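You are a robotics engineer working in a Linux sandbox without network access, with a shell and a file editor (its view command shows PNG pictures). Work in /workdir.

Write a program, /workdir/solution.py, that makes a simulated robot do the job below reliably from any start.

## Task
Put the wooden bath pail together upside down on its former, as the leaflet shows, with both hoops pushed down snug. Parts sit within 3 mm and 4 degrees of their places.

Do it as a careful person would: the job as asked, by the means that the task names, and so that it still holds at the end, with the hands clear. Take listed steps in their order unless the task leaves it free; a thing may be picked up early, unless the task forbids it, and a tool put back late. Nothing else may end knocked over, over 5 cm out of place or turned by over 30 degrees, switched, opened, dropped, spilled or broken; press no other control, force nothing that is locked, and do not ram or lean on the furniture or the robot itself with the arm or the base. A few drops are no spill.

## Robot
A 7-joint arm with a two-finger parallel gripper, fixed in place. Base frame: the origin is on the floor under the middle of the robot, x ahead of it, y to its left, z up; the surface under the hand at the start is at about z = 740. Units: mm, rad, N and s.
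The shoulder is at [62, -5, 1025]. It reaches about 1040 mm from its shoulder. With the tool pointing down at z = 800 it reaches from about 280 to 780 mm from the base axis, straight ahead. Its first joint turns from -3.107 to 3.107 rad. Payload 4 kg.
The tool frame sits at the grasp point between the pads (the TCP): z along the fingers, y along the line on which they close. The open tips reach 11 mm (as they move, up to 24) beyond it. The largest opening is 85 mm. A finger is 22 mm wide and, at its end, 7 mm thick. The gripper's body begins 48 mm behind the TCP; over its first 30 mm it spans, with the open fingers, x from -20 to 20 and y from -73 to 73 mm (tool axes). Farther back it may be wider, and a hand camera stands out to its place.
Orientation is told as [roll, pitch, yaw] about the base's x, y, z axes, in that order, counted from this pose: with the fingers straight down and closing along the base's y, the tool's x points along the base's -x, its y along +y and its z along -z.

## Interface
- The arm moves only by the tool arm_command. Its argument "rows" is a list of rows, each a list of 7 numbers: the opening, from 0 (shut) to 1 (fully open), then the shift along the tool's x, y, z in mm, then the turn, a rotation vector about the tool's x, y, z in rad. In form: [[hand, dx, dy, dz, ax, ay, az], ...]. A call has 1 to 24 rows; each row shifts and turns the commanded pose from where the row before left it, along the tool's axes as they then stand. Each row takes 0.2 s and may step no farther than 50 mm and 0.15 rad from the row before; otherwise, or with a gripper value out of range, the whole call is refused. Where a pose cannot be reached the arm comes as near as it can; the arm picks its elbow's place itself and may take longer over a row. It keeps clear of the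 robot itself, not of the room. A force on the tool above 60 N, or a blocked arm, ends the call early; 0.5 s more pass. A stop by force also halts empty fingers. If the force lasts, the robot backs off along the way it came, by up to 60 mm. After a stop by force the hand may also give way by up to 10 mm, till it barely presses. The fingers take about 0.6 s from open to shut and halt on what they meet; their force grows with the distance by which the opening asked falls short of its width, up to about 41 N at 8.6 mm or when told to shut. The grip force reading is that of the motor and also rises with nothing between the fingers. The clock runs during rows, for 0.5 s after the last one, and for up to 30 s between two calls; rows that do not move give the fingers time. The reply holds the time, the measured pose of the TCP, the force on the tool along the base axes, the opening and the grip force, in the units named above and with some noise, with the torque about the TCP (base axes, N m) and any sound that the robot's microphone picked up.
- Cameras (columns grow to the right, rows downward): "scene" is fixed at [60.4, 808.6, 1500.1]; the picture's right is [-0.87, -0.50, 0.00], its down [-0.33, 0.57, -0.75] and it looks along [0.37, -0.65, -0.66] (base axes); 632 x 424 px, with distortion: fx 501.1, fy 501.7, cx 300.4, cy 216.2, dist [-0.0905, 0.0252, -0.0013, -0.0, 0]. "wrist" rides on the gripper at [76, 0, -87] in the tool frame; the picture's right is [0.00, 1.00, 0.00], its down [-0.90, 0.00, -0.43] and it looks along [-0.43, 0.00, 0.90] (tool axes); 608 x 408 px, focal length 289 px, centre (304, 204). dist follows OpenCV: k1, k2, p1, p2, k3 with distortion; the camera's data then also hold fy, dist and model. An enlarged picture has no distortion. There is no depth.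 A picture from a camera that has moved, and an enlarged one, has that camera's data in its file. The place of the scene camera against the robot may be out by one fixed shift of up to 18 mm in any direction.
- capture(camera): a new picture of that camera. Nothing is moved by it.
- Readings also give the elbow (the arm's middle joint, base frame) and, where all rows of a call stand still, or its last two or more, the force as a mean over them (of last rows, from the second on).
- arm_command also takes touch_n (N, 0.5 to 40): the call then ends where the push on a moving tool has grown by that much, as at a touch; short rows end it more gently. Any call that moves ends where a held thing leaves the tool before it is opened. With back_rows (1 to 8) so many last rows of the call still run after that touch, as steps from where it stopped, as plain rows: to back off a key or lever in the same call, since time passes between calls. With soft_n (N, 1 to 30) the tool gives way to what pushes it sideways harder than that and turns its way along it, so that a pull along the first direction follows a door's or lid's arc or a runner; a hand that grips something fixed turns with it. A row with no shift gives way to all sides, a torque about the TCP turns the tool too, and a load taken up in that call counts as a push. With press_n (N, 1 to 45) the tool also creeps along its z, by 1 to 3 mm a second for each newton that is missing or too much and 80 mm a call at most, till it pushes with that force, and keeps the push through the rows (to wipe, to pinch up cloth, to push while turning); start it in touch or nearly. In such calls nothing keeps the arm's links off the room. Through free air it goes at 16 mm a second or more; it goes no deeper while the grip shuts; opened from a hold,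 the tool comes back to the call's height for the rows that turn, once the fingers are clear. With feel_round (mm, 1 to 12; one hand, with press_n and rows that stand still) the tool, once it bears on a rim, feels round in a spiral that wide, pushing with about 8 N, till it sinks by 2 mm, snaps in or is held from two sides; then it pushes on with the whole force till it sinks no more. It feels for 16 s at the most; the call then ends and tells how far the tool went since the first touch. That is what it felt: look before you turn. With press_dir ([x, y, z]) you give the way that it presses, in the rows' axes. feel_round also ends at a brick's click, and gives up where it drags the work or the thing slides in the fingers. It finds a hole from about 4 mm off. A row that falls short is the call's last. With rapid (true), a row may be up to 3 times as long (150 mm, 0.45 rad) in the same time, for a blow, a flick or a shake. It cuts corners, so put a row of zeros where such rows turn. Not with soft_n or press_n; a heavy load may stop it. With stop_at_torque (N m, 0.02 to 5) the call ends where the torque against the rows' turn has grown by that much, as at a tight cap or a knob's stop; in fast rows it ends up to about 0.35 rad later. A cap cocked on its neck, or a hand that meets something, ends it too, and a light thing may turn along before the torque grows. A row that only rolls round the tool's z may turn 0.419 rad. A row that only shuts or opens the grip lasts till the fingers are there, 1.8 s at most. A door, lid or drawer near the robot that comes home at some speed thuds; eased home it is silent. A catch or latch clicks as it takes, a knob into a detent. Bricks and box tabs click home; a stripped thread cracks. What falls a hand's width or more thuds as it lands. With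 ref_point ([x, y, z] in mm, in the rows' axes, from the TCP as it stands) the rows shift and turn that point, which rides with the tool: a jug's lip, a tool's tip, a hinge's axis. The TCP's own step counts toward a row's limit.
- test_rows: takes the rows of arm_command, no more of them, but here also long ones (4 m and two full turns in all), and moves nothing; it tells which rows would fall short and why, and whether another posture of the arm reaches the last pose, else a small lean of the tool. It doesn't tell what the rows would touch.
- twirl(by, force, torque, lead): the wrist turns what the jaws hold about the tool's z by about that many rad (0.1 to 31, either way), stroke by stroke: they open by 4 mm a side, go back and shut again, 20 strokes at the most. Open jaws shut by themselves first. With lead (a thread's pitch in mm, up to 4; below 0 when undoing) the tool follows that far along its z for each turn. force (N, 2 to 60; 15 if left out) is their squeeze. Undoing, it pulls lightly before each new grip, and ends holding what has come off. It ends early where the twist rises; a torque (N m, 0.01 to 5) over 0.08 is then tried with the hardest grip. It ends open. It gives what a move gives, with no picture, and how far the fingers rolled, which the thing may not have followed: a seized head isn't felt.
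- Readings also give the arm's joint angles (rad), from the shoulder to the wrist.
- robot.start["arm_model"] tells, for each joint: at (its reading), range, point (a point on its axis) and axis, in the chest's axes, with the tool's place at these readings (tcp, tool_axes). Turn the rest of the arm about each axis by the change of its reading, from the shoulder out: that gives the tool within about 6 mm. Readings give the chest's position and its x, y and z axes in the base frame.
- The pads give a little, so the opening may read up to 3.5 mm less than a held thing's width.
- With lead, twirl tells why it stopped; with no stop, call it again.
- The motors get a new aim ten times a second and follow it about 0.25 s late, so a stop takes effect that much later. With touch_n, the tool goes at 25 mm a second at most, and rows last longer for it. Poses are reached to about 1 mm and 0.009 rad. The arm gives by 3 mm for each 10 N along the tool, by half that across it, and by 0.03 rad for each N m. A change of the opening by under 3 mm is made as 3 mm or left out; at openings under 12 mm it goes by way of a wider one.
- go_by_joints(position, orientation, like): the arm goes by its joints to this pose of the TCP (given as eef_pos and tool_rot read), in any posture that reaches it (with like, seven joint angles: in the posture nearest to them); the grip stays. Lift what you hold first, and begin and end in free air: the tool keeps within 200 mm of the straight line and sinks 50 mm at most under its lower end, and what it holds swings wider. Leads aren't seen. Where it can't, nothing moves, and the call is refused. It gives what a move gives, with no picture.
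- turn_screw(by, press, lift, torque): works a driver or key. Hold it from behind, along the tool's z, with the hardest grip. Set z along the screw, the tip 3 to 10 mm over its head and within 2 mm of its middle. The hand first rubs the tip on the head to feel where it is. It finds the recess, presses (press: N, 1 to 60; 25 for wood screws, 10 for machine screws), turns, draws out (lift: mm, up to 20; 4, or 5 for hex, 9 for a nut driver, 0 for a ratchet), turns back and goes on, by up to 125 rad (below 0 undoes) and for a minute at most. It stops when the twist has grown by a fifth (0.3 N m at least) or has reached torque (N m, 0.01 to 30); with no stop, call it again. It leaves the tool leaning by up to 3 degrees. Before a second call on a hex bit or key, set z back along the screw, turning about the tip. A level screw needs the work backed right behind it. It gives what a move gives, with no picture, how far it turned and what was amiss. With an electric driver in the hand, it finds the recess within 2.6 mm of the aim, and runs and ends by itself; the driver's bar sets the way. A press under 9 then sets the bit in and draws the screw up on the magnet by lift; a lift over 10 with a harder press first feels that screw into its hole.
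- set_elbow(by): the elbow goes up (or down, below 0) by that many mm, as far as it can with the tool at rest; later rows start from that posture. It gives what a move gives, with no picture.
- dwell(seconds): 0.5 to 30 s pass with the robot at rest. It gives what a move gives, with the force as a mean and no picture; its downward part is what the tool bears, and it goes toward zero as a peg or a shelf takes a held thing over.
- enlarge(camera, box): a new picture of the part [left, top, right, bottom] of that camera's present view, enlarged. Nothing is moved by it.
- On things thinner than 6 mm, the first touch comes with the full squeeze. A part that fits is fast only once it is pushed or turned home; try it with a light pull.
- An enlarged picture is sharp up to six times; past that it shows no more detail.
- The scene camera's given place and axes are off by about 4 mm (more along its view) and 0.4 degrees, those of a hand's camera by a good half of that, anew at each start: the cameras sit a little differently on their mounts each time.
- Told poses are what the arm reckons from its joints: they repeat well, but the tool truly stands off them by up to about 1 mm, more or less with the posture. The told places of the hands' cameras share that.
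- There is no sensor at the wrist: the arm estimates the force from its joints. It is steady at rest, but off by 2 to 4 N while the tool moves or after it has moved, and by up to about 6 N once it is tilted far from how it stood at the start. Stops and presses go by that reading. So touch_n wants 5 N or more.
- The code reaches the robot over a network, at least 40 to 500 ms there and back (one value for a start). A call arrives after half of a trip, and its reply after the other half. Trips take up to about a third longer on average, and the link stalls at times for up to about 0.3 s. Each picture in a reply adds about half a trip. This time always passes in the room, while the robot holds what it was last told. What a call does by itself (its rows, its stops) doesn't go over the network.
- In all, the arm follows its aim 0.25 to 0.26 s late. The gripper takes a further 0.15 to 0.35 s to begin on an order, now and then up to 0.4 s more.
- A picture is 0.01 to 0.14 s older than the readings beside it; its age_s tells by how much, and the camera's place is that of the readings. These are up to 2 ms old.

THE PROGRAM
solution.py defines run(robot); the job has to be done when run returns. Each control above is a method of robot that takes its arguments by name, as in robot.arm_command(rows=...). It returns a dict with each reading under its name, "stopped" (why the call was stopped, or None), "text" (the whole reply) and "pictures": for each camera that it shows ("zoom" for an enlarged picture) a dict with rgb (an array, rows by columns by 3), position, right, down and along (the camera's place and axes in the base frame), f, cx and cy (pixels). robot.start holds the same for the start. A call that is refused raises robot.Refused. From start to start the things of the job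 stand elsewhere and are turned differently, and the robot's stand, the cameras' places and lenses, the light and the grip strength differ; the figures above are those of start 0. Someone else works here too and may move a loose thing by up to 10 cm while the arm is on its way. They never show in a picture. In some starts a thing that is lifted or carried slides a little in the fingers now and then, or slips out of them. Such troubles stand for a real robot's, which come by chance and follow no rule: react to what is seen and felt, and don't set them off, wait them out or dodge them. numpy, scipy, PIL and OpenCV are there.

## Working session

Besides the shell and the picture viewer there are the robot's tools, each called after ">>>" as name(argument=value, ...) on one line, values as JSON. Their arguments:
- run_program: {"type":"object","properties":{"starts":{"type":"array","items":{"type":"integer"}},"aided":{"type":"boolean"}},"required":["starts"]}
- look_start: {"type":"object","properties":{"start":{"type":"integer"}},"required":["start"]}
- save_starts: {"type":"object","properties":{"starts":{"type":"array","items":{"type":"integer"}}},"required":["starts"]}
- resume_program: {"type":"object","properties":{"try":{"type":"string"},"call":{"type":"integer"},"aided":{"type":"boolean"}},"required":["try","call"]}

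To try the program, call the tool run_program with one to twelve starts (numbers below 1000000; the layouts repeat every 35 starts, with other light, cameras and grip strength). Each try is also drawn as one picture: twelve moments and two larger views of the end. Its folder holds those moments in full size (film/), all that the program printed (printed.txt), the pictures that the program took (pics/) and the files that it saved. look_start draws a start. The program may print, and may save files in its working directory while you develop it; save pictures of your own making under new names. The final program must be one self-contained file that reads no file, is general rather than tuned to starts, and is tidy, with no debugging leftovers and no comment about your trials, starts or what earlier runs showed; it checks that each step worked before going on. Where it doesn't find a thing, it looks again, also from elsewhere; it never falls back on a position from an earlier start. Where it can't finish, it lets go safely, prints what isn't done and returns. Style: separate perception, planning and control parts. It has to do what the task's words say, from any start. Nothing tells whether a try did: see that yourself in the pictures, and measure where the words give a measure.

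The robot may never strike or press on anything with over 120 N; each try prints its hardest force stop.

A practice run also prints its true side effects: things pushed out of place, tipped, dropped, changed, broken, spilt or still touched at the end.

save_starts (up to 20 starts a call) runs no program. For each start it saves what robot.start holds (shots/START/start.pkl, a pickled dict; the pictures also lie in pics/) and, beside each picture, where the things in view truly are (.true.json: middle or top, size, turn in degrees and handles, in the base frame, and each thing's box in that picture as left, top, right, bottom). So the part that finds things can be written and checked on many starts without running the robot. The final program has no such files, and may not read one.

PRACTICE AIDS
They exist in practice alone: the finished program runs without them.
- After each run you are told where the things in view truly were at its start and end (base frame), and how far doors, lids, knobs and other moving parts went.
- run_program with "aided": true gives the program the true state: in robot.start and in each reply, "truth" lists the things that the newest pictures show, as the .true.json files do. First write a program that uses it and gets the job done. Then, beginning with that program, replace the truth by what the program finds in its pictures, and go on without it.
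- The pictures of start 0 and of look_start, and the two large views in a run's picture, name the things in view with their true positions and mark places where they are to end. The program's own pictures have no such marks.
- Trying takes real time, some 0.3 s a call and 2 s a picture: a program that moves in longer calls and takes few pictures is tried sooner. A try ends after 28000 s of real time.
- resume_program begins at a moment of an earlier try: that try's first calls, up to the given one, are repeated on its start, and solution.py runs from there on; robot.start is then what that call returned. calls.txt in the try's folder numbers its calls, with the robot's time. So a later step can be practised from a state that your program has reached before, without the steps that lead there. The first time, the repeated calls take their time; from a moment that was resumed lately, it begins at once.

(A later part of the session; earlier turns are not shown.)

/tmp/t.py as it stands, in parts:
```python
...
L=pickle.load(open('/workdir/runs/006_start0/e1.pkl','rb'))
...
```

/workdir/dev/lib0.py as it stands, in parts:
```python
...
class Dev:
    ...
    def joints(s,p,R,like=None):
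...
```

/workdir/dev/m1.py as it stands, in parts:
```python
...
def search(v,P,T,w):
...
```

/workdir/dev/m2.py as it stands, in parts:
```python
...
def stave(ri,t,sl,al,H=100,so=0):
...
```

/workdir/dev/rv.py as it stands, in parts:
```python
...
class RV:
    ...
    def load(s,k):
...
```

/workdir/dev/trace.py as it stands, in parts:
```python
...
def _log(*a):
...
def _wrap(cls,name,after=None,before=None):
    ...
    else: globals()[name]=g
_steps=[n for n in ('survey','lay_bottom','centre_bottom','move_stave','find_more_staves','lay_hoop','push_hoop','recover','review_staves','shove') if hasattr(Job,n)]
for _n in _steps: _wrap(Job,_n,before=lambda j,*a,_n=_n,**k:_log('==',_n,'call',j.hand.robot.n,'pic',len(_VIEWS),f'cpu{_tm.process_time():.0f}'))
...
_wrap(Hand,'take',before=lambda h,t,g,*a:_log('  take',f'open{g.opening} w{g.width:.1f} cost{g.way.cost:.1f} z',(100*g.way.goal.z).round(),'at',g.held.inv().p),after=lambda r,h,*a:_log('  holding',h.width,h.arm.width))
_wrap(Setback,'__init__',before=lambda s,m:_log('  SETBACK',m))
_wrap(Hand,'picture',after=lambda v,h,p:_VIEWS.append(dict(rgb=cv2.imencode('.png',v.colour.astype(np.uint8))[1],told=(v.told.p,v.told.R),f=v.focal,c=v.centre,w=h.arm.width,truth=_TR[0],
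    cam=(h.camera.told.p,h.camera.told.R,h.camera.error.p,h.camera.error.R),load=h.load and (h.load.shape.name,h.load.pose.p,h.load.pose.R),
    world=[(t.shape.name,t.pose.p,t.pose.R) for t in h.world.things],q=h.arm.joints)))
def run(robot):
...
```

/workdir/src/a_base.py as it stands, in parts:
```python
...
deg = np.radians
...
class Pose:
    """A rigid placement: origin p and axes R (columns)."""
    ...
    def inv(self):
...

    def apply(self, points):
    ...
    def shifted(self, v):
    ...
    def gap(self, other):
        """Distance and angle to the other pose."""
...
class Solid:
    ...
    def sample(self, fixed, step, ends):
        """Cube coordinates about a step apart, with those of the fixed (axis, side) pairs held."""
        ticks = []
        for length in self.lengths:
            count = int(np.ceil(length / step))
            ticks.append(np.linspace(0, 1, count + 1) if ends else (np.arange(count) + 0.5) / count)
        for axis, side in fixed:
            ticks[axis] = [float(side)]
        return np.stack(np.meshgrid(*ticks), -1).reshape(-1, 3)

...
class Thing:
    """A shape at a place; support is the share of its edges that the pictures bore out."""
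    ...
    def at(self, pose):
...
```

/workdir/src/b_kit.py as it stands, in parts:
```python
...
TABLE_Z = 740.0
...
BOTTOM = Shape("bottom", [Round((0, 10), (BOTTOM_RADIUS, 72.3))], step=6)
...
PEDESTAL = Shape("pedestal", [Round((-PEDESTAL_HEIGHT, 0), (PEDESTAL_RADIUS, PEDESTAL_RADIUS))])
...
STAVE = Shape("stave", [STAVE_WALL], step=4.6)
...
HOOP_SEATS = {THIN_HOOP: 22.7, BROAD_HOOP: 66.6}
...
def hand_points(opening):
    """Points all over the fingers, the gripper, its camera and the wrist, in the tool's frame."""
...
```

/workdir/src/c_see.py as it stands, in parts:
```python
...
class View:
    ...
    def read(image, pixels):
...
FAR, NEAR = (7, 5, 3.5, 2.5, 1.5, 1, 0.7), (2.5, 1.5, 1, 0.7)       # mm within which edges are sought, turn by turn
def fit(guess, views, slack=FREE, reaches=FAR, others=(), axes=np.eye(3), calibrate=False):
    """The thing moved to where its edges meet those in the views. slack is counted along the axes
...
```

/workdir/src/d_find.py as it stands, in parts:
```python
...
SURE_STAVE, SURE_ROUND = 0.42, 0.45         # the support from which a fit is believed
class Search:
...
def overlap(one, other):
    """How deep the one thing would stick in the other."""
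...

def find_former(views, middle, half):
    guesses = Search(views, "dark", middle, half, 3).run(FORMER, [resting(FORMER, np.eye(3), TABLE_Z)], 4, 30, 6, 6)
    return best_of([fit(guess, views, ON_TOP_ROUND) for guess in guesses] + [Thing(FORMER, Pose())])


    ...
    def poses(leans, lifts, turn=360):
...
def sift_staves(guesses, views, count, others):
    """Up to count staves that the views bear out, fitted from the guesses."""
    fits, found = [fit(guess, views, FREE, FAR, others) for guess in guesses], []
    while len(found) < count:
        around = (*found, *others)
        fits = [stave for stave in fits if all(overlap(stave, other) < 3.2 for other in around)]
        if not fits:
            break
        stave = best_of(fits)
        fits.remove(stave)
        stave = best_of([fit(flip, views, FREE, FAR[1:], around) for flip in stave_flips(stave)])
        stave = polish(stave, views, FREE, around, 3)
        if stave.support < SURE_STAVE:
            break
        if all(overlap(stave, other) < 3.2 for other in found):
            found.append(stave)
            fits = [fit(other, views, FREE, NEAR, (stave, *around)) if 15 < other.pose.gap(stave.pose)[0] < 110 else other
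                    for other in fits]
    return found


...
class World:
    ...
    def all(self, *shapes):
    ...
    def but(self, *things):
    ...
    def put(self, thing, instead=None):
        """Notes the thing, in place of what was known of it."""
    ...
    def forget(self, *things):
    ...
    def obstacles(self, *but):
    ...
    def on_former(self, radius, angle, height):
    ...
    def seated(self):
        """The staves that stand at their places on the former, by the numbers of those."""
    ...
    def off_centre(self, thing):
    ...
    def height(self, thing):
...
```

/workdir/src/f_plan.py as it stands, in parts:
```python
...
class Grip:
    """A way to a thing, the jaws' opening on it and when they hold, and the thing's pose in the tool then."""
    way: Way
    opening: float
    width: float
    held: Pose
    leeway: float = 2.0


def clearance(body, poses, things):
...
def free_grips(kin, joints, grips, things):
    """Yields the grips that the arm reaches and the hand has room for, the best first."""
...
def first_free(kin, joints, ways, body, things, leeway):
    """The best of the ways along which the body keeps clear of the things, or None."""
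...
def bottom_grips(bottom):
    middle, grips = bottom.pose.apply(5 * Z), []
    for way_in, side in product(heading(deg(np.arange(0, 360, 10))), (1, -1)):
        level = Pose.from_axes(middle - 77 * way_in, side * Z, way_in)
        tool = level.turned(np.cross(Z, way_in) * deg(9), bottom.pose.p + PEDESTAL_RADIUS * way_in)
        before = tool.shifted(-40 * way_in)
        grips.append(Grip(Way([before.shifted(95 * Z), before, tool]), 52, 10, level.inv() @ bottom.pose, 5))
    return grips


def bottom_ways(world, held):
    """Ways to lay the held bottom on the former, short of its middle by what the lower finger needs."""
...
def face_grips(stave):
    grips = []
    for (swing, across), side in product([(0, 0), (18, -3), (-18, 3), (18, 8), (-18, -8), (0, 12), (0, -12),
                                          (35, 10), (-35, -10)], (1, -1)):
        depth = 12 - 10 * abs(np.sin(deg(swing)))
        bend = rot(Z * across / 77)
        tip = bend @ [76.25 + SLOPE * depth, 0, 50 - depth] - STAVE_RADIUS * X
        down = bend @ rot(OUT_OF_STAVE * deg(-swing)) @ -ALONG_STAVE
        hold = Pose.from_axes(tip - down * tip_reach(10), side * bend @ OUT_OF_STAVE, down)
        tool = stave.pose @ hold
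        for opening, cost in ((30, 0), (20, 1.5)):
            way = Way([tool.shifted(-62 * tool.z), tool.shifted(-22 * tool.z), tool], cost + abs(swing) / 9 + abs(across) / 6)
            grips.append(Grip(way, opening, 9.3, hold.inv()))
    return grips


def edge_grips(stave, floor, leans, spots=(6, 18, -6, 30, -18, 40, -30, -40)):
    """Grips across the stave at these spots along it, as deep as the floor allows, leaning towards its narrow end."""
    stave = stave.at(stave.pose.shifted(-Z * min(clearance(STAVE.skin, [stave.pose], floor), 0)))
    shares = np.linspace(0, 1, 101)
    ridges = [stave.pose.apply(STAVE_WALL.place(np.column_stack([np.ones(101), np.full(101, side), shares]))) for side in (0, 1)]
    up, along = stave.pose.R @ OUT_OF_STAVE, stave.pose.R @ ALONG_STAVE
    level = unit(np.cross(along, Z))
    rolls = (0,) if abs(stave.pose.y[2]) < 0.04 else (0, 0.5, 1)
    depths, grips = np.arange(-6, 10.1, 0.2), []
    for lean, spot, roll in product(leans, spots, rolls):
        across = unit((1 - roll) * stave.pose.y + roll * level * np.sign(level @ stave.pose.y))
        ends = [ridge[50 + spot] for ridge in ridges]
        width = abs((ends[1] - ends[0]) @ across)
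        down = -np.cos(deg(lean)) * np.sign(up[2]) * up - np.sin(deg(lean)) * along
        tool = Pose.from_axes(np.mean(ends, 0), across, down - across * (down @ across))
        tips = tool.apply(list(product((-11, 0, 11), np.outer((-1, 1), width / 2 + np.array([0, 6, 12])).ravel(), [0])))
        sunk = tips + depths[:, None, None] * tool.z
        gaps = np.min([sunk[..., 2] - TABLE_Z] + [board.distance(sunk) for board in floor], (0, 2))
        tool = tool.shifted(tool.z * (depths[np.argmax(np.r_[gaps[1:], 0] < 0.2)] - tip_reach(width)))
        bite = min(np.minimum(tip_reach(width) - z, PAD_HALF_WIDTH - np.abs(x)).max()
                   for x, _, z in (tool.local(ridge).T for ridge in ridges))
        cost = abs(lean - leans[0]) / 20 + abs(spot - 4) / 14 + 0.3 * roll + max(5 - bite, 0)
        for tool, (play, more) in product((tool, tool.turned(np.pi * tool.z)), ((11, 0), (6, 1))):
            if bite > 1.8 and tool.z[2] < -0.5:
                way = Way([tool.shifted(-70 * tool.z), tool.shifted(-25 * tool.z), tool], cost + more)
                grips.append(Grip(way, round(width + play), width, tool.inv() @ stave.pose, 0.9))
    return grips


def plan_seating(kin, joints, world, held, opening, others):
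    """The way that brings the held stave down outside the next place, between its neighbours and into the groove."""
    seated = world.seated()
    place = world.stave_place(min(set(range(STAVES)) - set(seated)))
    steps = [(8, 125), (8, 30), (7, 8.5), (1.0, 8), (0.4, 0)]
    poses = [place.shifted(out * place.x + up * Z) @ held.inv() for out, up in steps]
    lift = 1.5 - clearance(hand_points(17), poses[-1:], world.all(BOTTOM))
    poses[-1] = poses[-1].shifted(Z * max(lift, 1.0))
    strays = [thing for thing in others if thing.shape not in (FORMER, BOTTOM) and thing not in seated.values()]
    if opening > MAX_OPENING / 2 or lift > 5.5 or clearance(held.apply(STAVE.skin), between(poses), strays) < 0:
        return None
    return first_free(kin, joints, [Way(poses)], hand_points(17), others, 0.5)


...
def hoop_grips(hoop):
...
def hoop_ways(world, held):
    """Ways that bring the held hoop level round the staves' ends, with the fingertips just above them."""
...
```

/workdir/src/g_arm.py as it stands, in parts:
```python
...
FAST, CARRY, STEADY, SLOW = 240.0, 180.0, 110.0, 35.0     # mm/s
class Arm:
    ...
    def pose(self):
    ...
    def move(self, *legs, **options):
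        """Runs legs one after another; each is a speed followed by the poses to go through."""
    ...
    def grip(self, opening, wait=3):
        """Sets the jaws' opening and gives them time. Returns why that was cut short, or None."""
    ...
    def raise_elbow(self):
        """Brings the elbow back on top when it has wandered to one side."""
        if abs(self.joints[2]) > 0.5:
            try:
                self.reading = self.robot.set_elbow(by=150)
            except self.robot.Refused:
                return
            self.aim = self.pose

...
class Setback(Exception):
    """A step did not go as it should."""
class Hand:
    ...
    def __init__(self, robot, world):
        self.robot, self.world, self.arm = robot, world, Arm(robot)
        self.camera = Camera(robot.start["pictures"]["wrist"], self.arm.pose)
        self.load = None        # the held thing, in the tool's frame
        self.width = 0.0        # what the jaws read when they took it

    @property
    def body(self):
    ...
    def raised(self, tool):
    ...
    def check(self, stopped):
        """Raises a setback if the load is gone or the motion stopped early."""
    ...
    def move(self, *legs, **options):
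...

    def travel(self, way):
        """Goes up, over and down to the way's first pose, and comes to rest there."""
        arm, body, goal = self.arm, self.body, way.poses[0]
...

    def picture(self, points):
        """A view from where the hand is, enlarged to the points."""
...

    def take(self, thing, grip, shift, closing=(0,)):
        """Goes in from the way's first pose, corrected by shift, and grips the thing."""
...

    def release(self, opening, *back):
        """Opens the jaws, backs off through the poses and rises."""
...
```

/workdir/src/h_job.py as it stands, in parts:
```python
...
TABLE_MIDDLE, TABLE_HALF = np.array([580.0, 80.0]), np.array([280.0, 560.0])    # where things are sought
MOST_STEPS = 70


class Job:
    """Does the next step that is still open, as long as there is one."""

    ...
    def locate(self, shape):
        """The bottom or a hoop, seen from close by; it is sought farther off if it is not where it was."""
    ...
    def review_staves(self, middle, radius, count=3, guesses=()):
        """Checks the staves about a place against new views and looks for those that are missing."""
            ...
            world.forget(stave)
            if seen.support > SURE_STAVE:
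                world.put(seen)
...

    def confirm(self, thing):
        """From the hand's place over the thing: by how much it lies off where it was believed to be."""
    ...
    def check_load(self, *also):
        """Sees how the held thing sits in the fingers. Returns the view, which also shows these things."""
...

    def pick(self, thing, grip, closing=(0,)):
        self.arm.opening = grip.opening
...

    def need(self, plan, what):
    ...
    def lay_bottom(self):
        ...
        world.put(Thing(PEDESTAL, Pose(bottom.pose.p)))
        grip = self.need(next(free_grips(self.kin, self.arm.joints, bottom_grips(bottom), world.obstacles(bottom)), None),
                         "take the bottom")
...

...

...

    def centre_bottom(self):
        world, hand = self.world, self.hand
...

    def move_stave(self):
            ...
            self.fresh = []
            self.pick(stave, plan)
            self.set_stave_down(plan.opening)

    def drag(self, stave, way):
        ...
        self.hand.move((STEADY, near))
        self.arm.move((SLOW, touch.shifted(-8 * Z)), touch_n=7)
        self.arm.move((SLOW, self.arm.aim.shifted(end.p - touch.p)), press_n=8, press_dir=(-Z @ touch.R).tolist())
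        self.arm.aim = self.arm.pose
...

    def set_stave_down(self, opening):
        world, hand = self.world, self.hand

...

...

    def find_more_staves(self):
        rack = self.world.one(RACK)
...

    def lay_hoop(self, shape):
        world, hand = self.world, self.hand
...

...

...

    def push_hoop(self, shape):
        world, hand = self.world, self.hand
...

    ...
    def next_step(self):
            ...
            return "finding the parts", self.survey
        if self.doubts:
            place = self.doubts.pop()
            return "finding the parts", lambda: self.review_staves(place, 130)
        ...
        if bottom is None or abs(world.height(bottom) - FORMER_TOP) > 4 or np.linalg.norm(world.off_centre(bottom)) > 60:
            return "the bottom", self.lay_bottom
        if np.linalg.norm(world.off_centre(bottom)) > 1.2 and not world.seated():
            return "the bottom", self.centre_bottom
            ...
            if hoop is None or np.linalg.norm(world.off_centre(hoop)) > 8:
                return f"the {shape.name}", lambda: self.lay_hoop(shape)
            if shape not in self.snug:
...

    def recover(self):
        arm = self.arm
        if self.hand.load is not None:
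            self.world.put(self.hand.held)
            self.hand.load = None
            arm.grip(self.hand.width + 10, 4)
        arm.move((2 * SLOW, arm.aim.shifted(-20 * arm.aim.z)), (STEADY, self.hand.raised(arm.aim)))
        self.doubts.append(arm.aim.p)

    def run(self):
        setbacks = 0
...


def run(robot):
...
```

View /workdir/v/a.png

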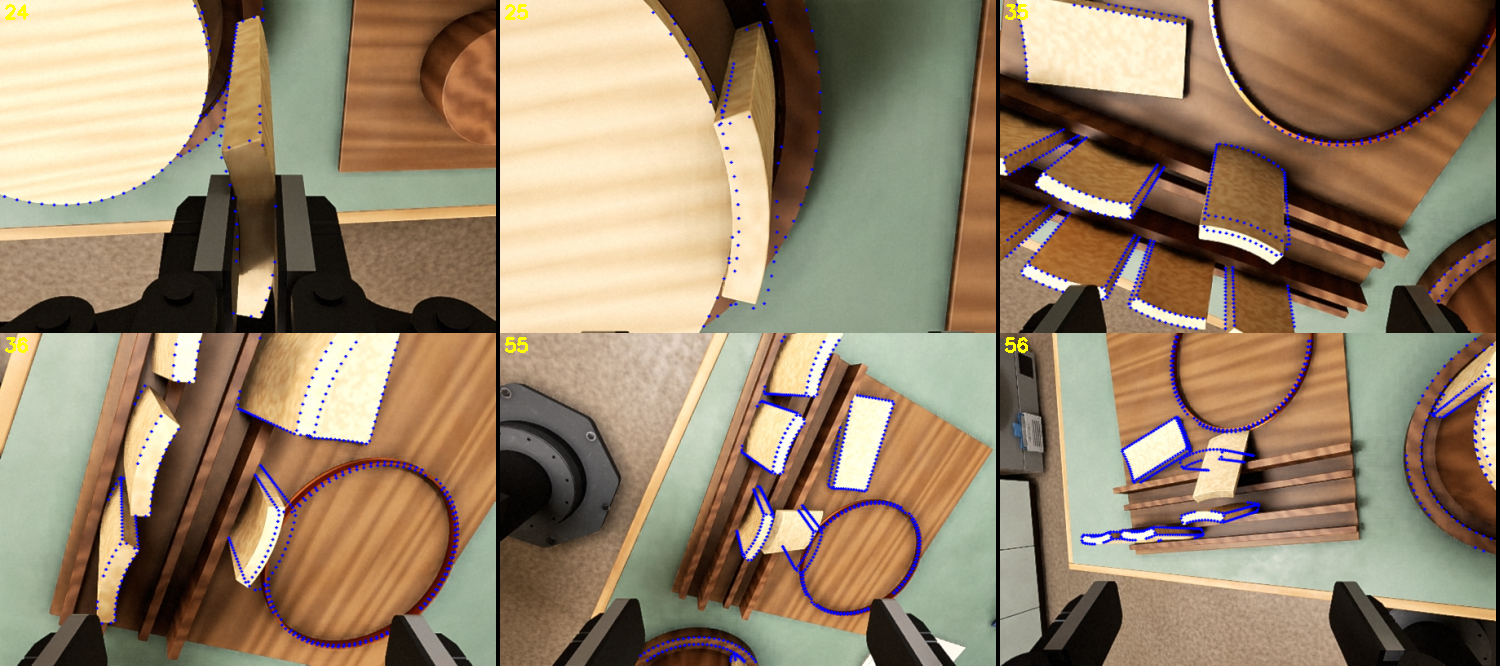

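```bash
cd /workdir && python3 - <<'E'
p='src/a_base.py'; s=open(p).read()
s=s.replace("np.linspace(0, 1, count + 1) if ends else (np.arange(count) + 0.5) / count)","np.linspace(0, 1, count + 1) if ends else (np.arange(max(count, 4)) + 0.5) / max(count, 4))")
open(p,'w').write(s)

p='src/d_find.py'; s=open(p).read()
s=s.replace('''def find_former(''','''def fits_in(stave, others):
    """Whether the stave sticks neither in the table nor in another thing."""
    return stave.pose.apply(STAVE.skin)[:, 2].min() > TABLE_Z - 3 and all(overlap(stave, other) < 2.9 for other in others)


def find_former(''')
s=s.replace("if all(overlap(stave, other) < 3.2 for other in around)]","if fits_in(stave, around)]")
s=s.replace("        if all(overlap(stave, other) < 3.2 for other in found):","        if fits_in(stave, around):")
open(p,'w').write(s)

p='src/f_plan.py'; s=open(p).read()
s=s.replace('''    for (swing, across), side in product([(0, 0), (18, -3), (-18, 3), (18, 8), (-18, -8), (0, 12), (0, -12),
                                          (35, 10), (-35, -10)], (1, -1)):
        depth = 12 - 10 * abs(np.sin(deg(swing)))
''','''    holds = [(0, 0, 10), (0, 0, 6.5), (0, 12, 10), (0, -12, 10), (18, -3, 7), (-18, 3, 7), (18, 8, 7), (-18, -8, 7),
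             (35, 10, 4.5), (-35, -10, 4.5)]
    for (swing, across, depth), side in product(holds, (1, -1)):
''')
s=s.replace("cost + abs(swing) / 9 + abs(across) / 6)","\n                      cost + abs(swing) / 12 + abs(across) / 6 + (10 - depth) / 2)").replace("tool], \n","tool],\n")
s=s.replace("hand_points(17)","hand_points(15)").replace("lift = 1.5 - clearance","lift = 1.2 - clearance").replace("lift > 5.5","lift > 6")
s=s.replace('''    held: Pose
    leeway: float = 2.0
''','''    held: Pose
    leeway: float = 2.0
    closing: tuple = (0,)       # the openings asked for, one after another
''')
s=s.replace("level.inv() @ bottom.pose, 5))","level.inv() @ bottom.pose, 5, (38, 24, 14, 0)))")
s=s.replace("tool.inv() @ stave.pose, 0.9))","tool.inv() @ stave.pose, 0.9, (width - 3.5,)))")
open(p,'w').write(s)

p='src/g_arm.py'; s=open(p).read()
s=s.replace("abs(self.joints[2]) > 0.5","abs(self.joints[2]) > 0.7")
s=s.replace('''    def travel(self, way):''','''    def ease_to(self, goal):
        """Goes slowly to the goal and says whether it got there untouched. The force reading can jump
        as the arm sets off, so only a second stop counts."""
        for _ in range(2):
            stopped = self.arm.move((SLOW, goal), touch_n=13)
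            self.check(stopped if stopped and "force" not in stopped else None)
            if not stopped or self.arm.pose.gap(goal)[0] < 1:
                return True
        return False

    def travel(self, way):''')
a=s.index('    def take('); b=s.index('    def release(')
s=s[:a]+'''    def take(self, thing, grip, shift):
        """Goes in from the way's first pose, corrected by shift, and grips the thing."""
        _, before, goal = [shift @ pose for pose in grip.way.poses]
        self.move((STEADY, before), (STEADY, before))
        if not self.ease_to(goal):
            raise Setback(f"the fingers met something on the way to the {thing.shape.name}")
        for opening in grip.closing:
            self.arm.grip(opening, 4)
        if abs(self.arm.width - grip.width) > 2.5:
            self.release(grip.opening, before)
            raise Setback(f"the jaws missed the {thing.shape.name}")
        self.world.forget(thing)
        self.load, self.width, self.opening = thing.at(grip.held), self.arm.width, grip.opening
        self.move((SLOW, goal.shifted(14 * Z)), (STEADY, self.raised(goal)))

'''+s[b:]
s=s.replace('''        self.width = 0.0        # what the jaws read when they took it
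''','''        self.width = 0.0        # what the jaws read when they took it
        self.opening = 0.0      # the opening with which they went round it
''')
open(p,'w').write(s)

p='src/h_job.py'; s=open(p).read()
s=s.replace("            if seen.support > SURE_STAVE:","            if seen.support > SURE_STAVE and fits_in(seen, world.things):")
a=s.index('    def pick('); b=s.index('    def centre_bottom')
s=s[:a]+'''    def pick(self, thing, grip):
        self.arm.opening = grip.opening
        self.hand.travel(grip.way)
        self.hand.take(thing, grip, self.confirm(thing))

    def carry(self, plan):
        """Brings the load to the second pose of the way that plan() gives, looking at it on the way."""
        self.hand.travel(plan())
        self.check_load()
        way = plan()
        self.hand.travel(way)
        self.hand.move((STEADY, way.poses[1]), (STEADY, way.poses[1]))
        return way

    def take_round(self, shape):
        thing = self.locate(shape)
        if shape is BOTTOM:
            self.world.put(Thing(PEDESTAL, Pose(thing.pose.p)))
        grips = bottom_grips(thing) if shape is BOTTOM else hoop_grips(thing)
        self.pick(thing, need(next(free_grips(self.kin, self.arm.joints, grips, self.world.obstacles(thing)), None),
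                              f"take the {shape.name}"))

    def lay_bottom(self):
        world, hand = self.world, self.hand
        way = self.carry(lambda: need(first_free(self.kin, self.arm.joints, bottom_ways(world, hand.load.pose), hand_points(22),
                                                 world.obstacles(), 0.3), "lay the bottom down"))
        hand.ease_to(way.goal)
        world.put(hand.held)
        hand.release(22, self.arm.aim.shifted(-35 * way.goal.z))
        self.locate(BOTTOM)

'''+s[b:]
s=s.replace("self.need(","need(")
s=s.replace('''class Job:''','''def need(plan, what):
    if plan is None:
        raise Setback(f"there is no way to {what}")
    return plan


class Job:''')
s=s.replace('''            self.pick(stave, plan)
            self.set_stave_down(plan.opening)
''','''            self.pick(stave, plan)
''')
s=s.replace("        self.arm.move((SLOW, touch.shifted(-8 * Z)), touch_n=7)\n","        self.hand.ease_to(touch.shifted(-1.5 * Z))\n")
a=s.index('    def set_stave_down'); b=s.index('    def find_more_staves')
s=s[:a]+'''    def set_stave_down(self):
        world, hand = self.world, self.hand

        def plan():
            ways = (planner(self.kin, self.arm.joints, world, hand.load.pose, hand.opening, world.obstacles())
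                    for planner in (plan_seating, plan_standing, plan_laying))
            return need(next(filter(None, ways), None), "set the stave down")

        way = self.carry(plan)
        hand.move(*[(SLOW, pose) for pose in way.poses[1:-1]])
        if not hand.ease_to(way.goal) and self.arm.pose.gap(way.goal)[0] > 2.5:
            raise Setback("the stave met something on its way down")
        placed = hand.held
        if np.linalg.norm(world.off_centre(placed)) > 90:
            world.put(placed)
            hand.release(hand.opening, way.goal.shifted(-45 * way.goal.z))
            self.review_staves(placed.pose.p, 50)
            return
        placed = world.put(placed.at(placed.pose.shifted(Z * (50 - world.height(placed)))))
        hand.release(15, way.goal.shifted(-20 * way.goal.z))
        self.arm.opening = 45
        hand.move((STEADY, way.goal.shifted(75 * Z)), (STEADY, way.goal.shifted(75 * Z)))
        view = hand.picture(placed.pose.apply(STAVE.skin))
        placed = world.put(fit(placed, [view], (1.5, 1.5, 0.3, 0.015, 0.015, 0.03), NEAR, world.but(placed)), placed)
        if placed.support < 0.55 or placed not in world.seated().values():
            self.review_staves(placed.pose.p, 65)

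'''+s[b:]
a=s.index('    def lay_hoop'); b=s.index('    def push_hoop')
s=s[:a]+'''    def lay_hoop(self):
        world, hand, shape = self.world, self.hand, self.hand.load.shape
        way = self.carry(lambda: need(first_free(self.kin, self.arm.joints, hoop_ways(world, hand.load.pose), hand_points(14),
                                                 world.obstacles(*world.all(STAVE)), 0.3), f"lay the {shape.name} on"))
        hand.ease_to(way.goal)
        hand.release(14, self.arm.aim.shifted(20 * Z))
        world.put(Thing(shape, world.on_former(0, 0, HOOP_SEATS[shape] + 3)))
        self.locate(shape)

'''+s[b:]
s=s.replace('''        if self.doubts:
''','''        if self.hand.load is not None:
            shape = self.hand.load.shape
            return f"the {shape.name}", {BOTTOM: self.lay_bottom, STAVE: self.set_stave_down}.get(shape, self.lay_hoop)
        if self.doubts:
''')
s=s.replace('''"the bottom", self.lay_bottom
''','''"the bottom", lambda: self.take_round(BOTTOM)
''').replace("lambda: self.lay_hoop(shape)","lambda: self.take_round(shape)")
a=s.index('    def recover'); b=s.index('    def run(self)')
s=s[:a]+'''    def recover(self):
        arm = self.arm
        self.doubts.append(arm.aim.p)
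        back = arm.aim if self.hand.load else arm.aim.shifted(-20 * arm.aim.z)
        arm.move((2 * SLOW, back), (STEADY, self.hand.raised(back)))

'''+s[b:]
s=s.replace("MOST_STEPS = 70","MOST_STEPS = 110")
open(p,'w').write(s)
p='dev/trace.py'; s=open(p).read()
s=s.replace("'lay_bottom',","'lay_bottom','take_round','set_stave_down','drag',")
s=s.replace("_wrap(Setback,'__init__',before=lambda s,m:_log('  SETBACK',m))","_wrap(Setback,'__init__',before=lambda s,m:_log('  SETBACK',m))\n_print=print\ndef print(*a,**k):\n    if 'file' in k or not str(a[0]).startswith('Setback'): _print(*a,**k)")
open(p,'w').write(s)
E
cat > dev/sm.py <<'E'
import sys,glob,re
for d in sorted(glob.glob(f'/workdir/runs/{sys.argv[1]}_*'),key=lambda d:int(d.split('start')[1])):
    try: L=open(d+'/trace.txt').read().splitlines()
    except Exception: print(d,'no trace'); continue
    c=lambda k:sum(k in l for l in L)
    print('##',d.split('/')[-1],'t',L[-1].split()[0],'takes',c('  take '),'edge',sum('  take ' in l and float(re.search(r' w([\d.]+)',l)[1])>30 for l in L),'drag',c('== drag'),'reviews',c('== review'),'centre',c('== centre'),'joints',c('go_by'))
    prev=''; last=''
    for l in L:
        if '  take ' in l: last=re.search(r' w([\d.]+)',l)[1]
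        if l.split()[1:2]==['==']: call=re.search(r'call \d+ pic \d+',l)[0]; step=l.split()[2]
        if 'SETBACK' in l and l.split('SETBACK')[1]!=prev: prev=l.split('SETBACK')[1]; print('  ',l.split()[0],step,call,'w'+last,prev[:70])
        if 'Error' in l: print('  ',l[:150])
E
./build.sh dev/trace.py; python3 -c "import solution"; rm -f trace.txt
```

```text
(no output)
```

>>> run_program(starts=[0,12,14,1], aided=true)

```text
start 0: the program ran to its end; ended at 535 s after 262 calls; force stops 0; side effects: pail stave2 is still touched; picture: runs/017_start0/film.png
truly, at the start (base frame, mm): pail former middle [470.0, 60.0, 789.0], turned -96.0 degrees; pail bottom middle [429.0, -194.0, 791.0], turned -91.0 degrees; pail stave middle [371.0, 489.0, 796.0], turned -173.0 degrees; pail stave middle [378.0, 426.0, 796.0], turned -173.0 degrees; pail stave middle [386.0, 364.0, 796.0], turned -173.0 degrees; pail stave middle [393.0, 301.0, 796.0], turned -173.0 degrees; pail stave middle [401.0, 239.0, 796.0], turned -173.0 degrees; pail stave middle [430.0, 496.0, 796.0], turned -173.0 degrees; pail stave middle [438.0, 434.0, 796.0], turned -173.0 degrees; pail stave middle [490.0, 470.0, 752.0], turned 112.0 degrees; pail stave middle [453.0, 308.0, 796.0], turned -173.0 degrees; pail stave middle [460.0, 246.0, 796.0], turned -173.0 degrees; thin copper hoop middle [591.0, 348.0, 752.0], turned -83.0 degrees; broad copper hoop middle [609.0, -287.0, 756.0], turned -158.0 degrees; stave rack middle [521.0, 380.0, 758.0], turned -83.0 degrees
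truly, at the end (base frame, mm): pail former middle [470.0, 60.0, 789.0], turned -96.0 degrees; pail bottom middle [470.0, 60.0, 843.0], turned -80.0 degrees; pail stave middle [372.0, 490.0, 796.0], turned -173.0 degrees; pail stave middle [379.0, 427.0, 796.0], turned -173.0 degrees; pail stave middle [441.0, 397.0, 977.0], turned -173.0 degrees; pail stave middle [554.0, 78.0, 812.0], turned 20.0 degrees; pail stave middle [516.0, -4.0, 808.0], turned -55.0 degrees; pail stave middle [432.0, 497.0, 796.0], turned -173.0 degrees; pail stave middle [441.0, 435.0, 796.0], turned -173.0 degrees; pail stave middle [488.0, 480.0, 752.0], turned 110.0 degrees; pail stave middle [546.0, 36.0, 808.0], turned -17.0 degrees; pail stave middle [469.0, -20.0, 808.0], turned -91.0 degrees; thin copper hoop middle [592.0, 348.0, 752.0], turned -83.0 degrees; broad copper hoop middle [609.0, -287.0, 756.0], turned -158.0 degrees; stave rack middle [522.0, 380.0, 758.0], turned -83.0 degrees
Not done: the stave and what comes after.
t 535 calls 262 pics 65 cpu 30

start 12: the program ran to its end; ended at 563 s after 326 calls; force stops 0; side effects: none; picture: runs/017_start12/film.png
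truly, at the start (base frame, mm): pail former middle [598.0, 112.0, 789.0], turned -93.0 degrees; pail bottom middle [516.0, -129.0, 791.0], turned -87.0 degrees; pail stave middle [449.0, 531.0, 796.0], turned -178.0 degrees; pail stave middle [451.0, 468.0, 796.0], turned -178.0 degrees; pail stave middle [453.0, 405.0, 796.0], turned -178.0 degrees; pail stave middle [455.0, 342.0, 796.0], turned -178.0 degrees; pail stave middle [457.0, 280.0, 796.0], turned -178.0 degrees; pail stave middle [509.0, 533.0, 796.0], turned -178.0 degrees; pail stave middle [511.0, 470.0, 796.0], turned -178.0 degrees; pail stave middle [513.0, 407.0, 796.0], turned -178.0 degrees; pail stave middle [515.0, 344.0, 796.0], turned -178.0 degrees; pail stave middle [517.0, 281.0, 796.0], turned -178.0 degrees; thin copper hoop middle [704.0, 414.0, 752.0], turned 148.0 degrees; broad copper hoop middle [721.0, -227.0, 756.0], turned -150.0 degrees; hoop board middle [603.0, -169.0, 763.0], turned -87.0 degrees
truly, at the end (base frame, mm): pail former middle [598.0, 112.0, 789.0], turned -93.0 degrees; pail bottom middle [598.0, 112.0, 843.0], turned -77.0 degrees; pail stave middle [551.0, 49.0, 808.0], turned -127.0 degrees; pail stave middle [524.0, 138.0, 808.0], turned 161.0 degrees; pail stave middle [599.0, 191.0, 808.0], turned 89.0 degrees; pail stave middle [673.0, 136.0, 810.0], turned 17.0 degrees; pail stave middle [644.0, 48.0, 810.0], turned -54.0 degrees; pail stave middle [523.0, 89.0, 808.0], turned -163.0 degrees; pail stave middle [553.0, 177.0, 808.0], turned 125.0 degrees; pail stave middle [645.0, 176.0, 808.0], turned 53.0 degrees; pail stave middle [673.0, 87.0, 808.0], turned -19.0 degrees; pail stave middle [597.0, 34.0, 808.0], turned -91.0 degrees; thin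 copper hoop middle [598.0, 112.0, 783.0], turned -163.0 degrees; broad copper hoop middle [598.0, 112.0, 831.0], turned -129.0 degrees; stave rack middle [589.0, 410.0, 758.0], turned -88.0 degrees; hoop board middle [603.0, -169.0, 763.0], turned -87.0 degrees
The pail is together.
t 563 calls 326 pics 75 cpu 11

start 14: the program ran to its end; ended at 632 s after 327 calls; force stops 0; side effects: none; picture: runs/017_start14/film.png
truly, at the start (base frame, mm): pail former middle [517.0, 111.0, 789.0], turned -97.0 degrees; pail bottom middle [452.0, -141.0, 791.0], turned -97.0 degrees; pail stave middle [361.0, 536.0, 796.0], turned -172.0 degrees; pail stave middle [369.0, 473.0, 796.0], turned -172.0 degrees; pail stave middle [377.0, 411.0, 796.0], turned -172.0 degrees; pail stave middle [385.0, 348.0, 796.0], turned -172.0 degrees; pail stave middle [394.0, 286.0, 796.0], turned -172.0 degrees; pail stave middle [420.0, 544.0, 796.0], turned -172.0 degrees; pail stave middle [428.0, 481.0, 796.0], turned -172.0 degrees; pail stave middle [437.0, 419.0, 796.0], turned -172.0 degrees; pail stave middle [445.0, 356.0, 796.0], turned -172.0 degrees; pail stave middle [453.0, 294.0, 796.0], turned -172.0 degrees; thin copper hoop middle [601.0, 424.0, 752.0], turned -24.0 degrees; broad copper hoop middle [648.0, -251.0, 756.0], turned -30.0 degrees; hoop board middle [530.0, -196.0, 763.0], turned -97.0 degrees
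truly, at the end (base frame, mm): pail former middle [517.0, 111.0, 789.0], turned -97.0 degrees; pail bottom middle [517.0, 111.0, 843.0], turned -87.0 degrees; pail stave middle [470.0, 49.0, 808.0], turned -127.0 degrees; pail stave middle [442.0, 137.0, 808.0], turned 161.0 degrees; pail stave middle [518.0, 190.0, 808.0], turned 90.0 degrees; pail stave middle [591.0, 135.0, 808.0], turned 17.0 degrees; pail stave middle [562.0, 47.0, 808.0], turned -55.0 degrees; pail stave middle [442.0, 88.0, 808.0], turned -163.0 degrees; pail stave middle [471.0, 175.0, 808.0], turned 125.0 degrees; pail stave middle [563.0, 174.0, 808.0], turned 53.0 degrees; pail stave middle [591.0, 86.0, 808.0], turned -19.0 degrees; pail stave middle [516.0, 33.0, 808.0], turned -90.0 degrees; thin copper hoop middle [516.0, 111.0, 781.0], turned -81.0 degrees; broad copper hoop middle [517.0, 111.0, 828.0], turned -21.0 degrees; hoop board middle [530.0, -196.0, 763.0], turned -97.0 degrees; bath pail leaflet middle [857.0, 116.0, 873.0], turned -84.0 degrees
The pail is together.
t 632 calls 327 pics 75 cpu 12

start 1: the program ran to its end; ended at 311 s after 150 calls; force stops 0; side effects: none; picture: runs/017_start1/film.png
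truly, at the start (base frame, mm): pail former middle [509.0, 164.0, 789.0], turned -91.0 degrees; pail bottom middle [462.0, -75.0, 791.0], turned -98.0 degrees; pail stave middle [369.0, 586.0, 796.0], turned 180.0 degrees; pail stave middle [516.0, 563.0, 752.0], turned -178.0 degrees; pail stave middle [369.0, 460.0, 796.0], turned 180.0 degrees; pail stave middle [369.0, 397.0, 796.0], turned 180.0 degrees; pail stave middle [369.0, 334.0, 796.0], turned 180.0 degrees; pail stave middle [429.0, 586.0, 796.0], turned 180.0 degrees; pail stave middle [429.0, 523.0, 796.0], turned 180.0 degrees; pail stave middle [429.0, 460.0, 796.0], turned 180.0 degrees; pail stave middle [429.0, 397.0, 796.0], turned 180.0 degrees; pail stave middle [429.0, 334.0, 796.0], turned 180.0 degrees; thin copper hoop middle [571.0, 420.0, 752.0], turned -90.0 degrees; broad copper hoop middle [657.0, -215.0, 756.0], turned 27.0 degrees; stave rack middle [505.0, 460.0, 758.0], turned -90.0 degrees
truly, at the end (base frame, mm): pail former middle [509.0, 164.0, 789.0], turned -91.0 degrees; pail bottom middle [479.0, 191.0, 843.0], turned -76.0 degrees; pail stave middle [369.0, 586.0, 796.0], turned 180.0 degrees; pail stave middle [516.0, 563.0, 752.0], turned -178.0 degrees; pail stave middle [368.0, 467.0, 796.0], turned 176.0 degrees; pail stave middle [370.0, 413.0, 796.0], turned -180.0 degrees; pail stave middle [358.0, 358.0, 797.0], turned 180.0 degrees; pail stave middle [429.0, 586.0, 796.0], turned 180.0 degrees; pail stave middle [429.0, 523.0, 796.0], turned 180.0 degrees; pail stave middle [429.0, 460.0, 796.0], turned 180.0 degrees; pail stave middle [429.0, 397.0, 796.0], turned 180.0 degrees; pail stave middle [429.0, 334.0, 796.0], turned 180.0 degrees; thin copper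 hoop middle [571.0, 420.0, 752.0], turned -90.0 degrees; broad copper hoop middle [657.0, -215.0, 756.0], turned 27.0 degrees; hoop board middle [540.0, -132.0, 763.0], turned -98.0 degrees
Not done: finding the parts and what comes after.
t 311 calls 150 pics 62 cpu 22
```

```bash
cd /workdir && python3 dev/sm.py 017; wc -l src/*.py dev/*.py; ls runs | tail -20
```

```text
## 017_start0 t 532 takes 9 edge 1 drag 0 reviews 6 centre 2 joints 0
   336 move_stave call 151 pic 44 w50.1  the stave slipped out of the fingers
   463 set_stave_down call 213 pic 59 w9.3  the stave met something on its way down
## 017_start1 t 308 takes 1 edge 0 drag 0 reviews 6 centre 0 joints 0
   118 lay_bottom call 34 pic 12 w10.0  the bottom is not found
## 017_start12 t 562 takes 13 edge 0 drag 0 reviews 1 centre 1 joints 0
## 017_start14 t 630 takes 13 edge 0 drag 0 reviews 1 centre 1 joints 0
   248 src/a_base.py
    73 src/b_kit.py
   172 src/c_see.py
   211 src/d_find.py
   107 src/e_kin.py
   342 src/f_plan.py
   197 src/g_arm.py
   288 src/h_job.py
    33 dev/d1.py
    49 dev/ds.py
    26 dev/e1.py
    36 dev/e2.py
    32 dev/e3.py
    25 dev/e4.py
    44 dev/e5.py
    48 dev/e6.py
    31 dev/geo0.py
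    31 dev/lf.py
    40 dev/lib0.py
    62 dev/m1.py
    44 dev/m2.py
    17 dev/m3.py
     8 dev/pics.py
     9 dev/res0.py
    17 dev/rl.py
    25 dev/rv.py
    12 dev/show.py
    12 dev/sm.py
    11 dev/t1.py
    10 dev/t10.py
     6 dev/t11.py
    18 dev/t12.py
    10 dev/t13.py
    14 dev/t2.py
    10 dev/t3.py
    23 dev/t4.py
    12 dev/t5.py
     7 dev/t6.py
     8 dev/t7.py
    31 dev/t8.py
     9 dev/t9.py
    14 dev/t_kin.py
    11 dev/top.py
    57 dev/trace.py
    19 dev/x0.py
  2509 total
014_start25
014_start3
014_start5
014_start9
015_start10
015_start15
015_start18
015_start19
015_start20
015_start21
015_start26
015_start27
015_start29
015_start33
016_start0
016_start12
017_start0
017_start1
017_start12
017_start14
```

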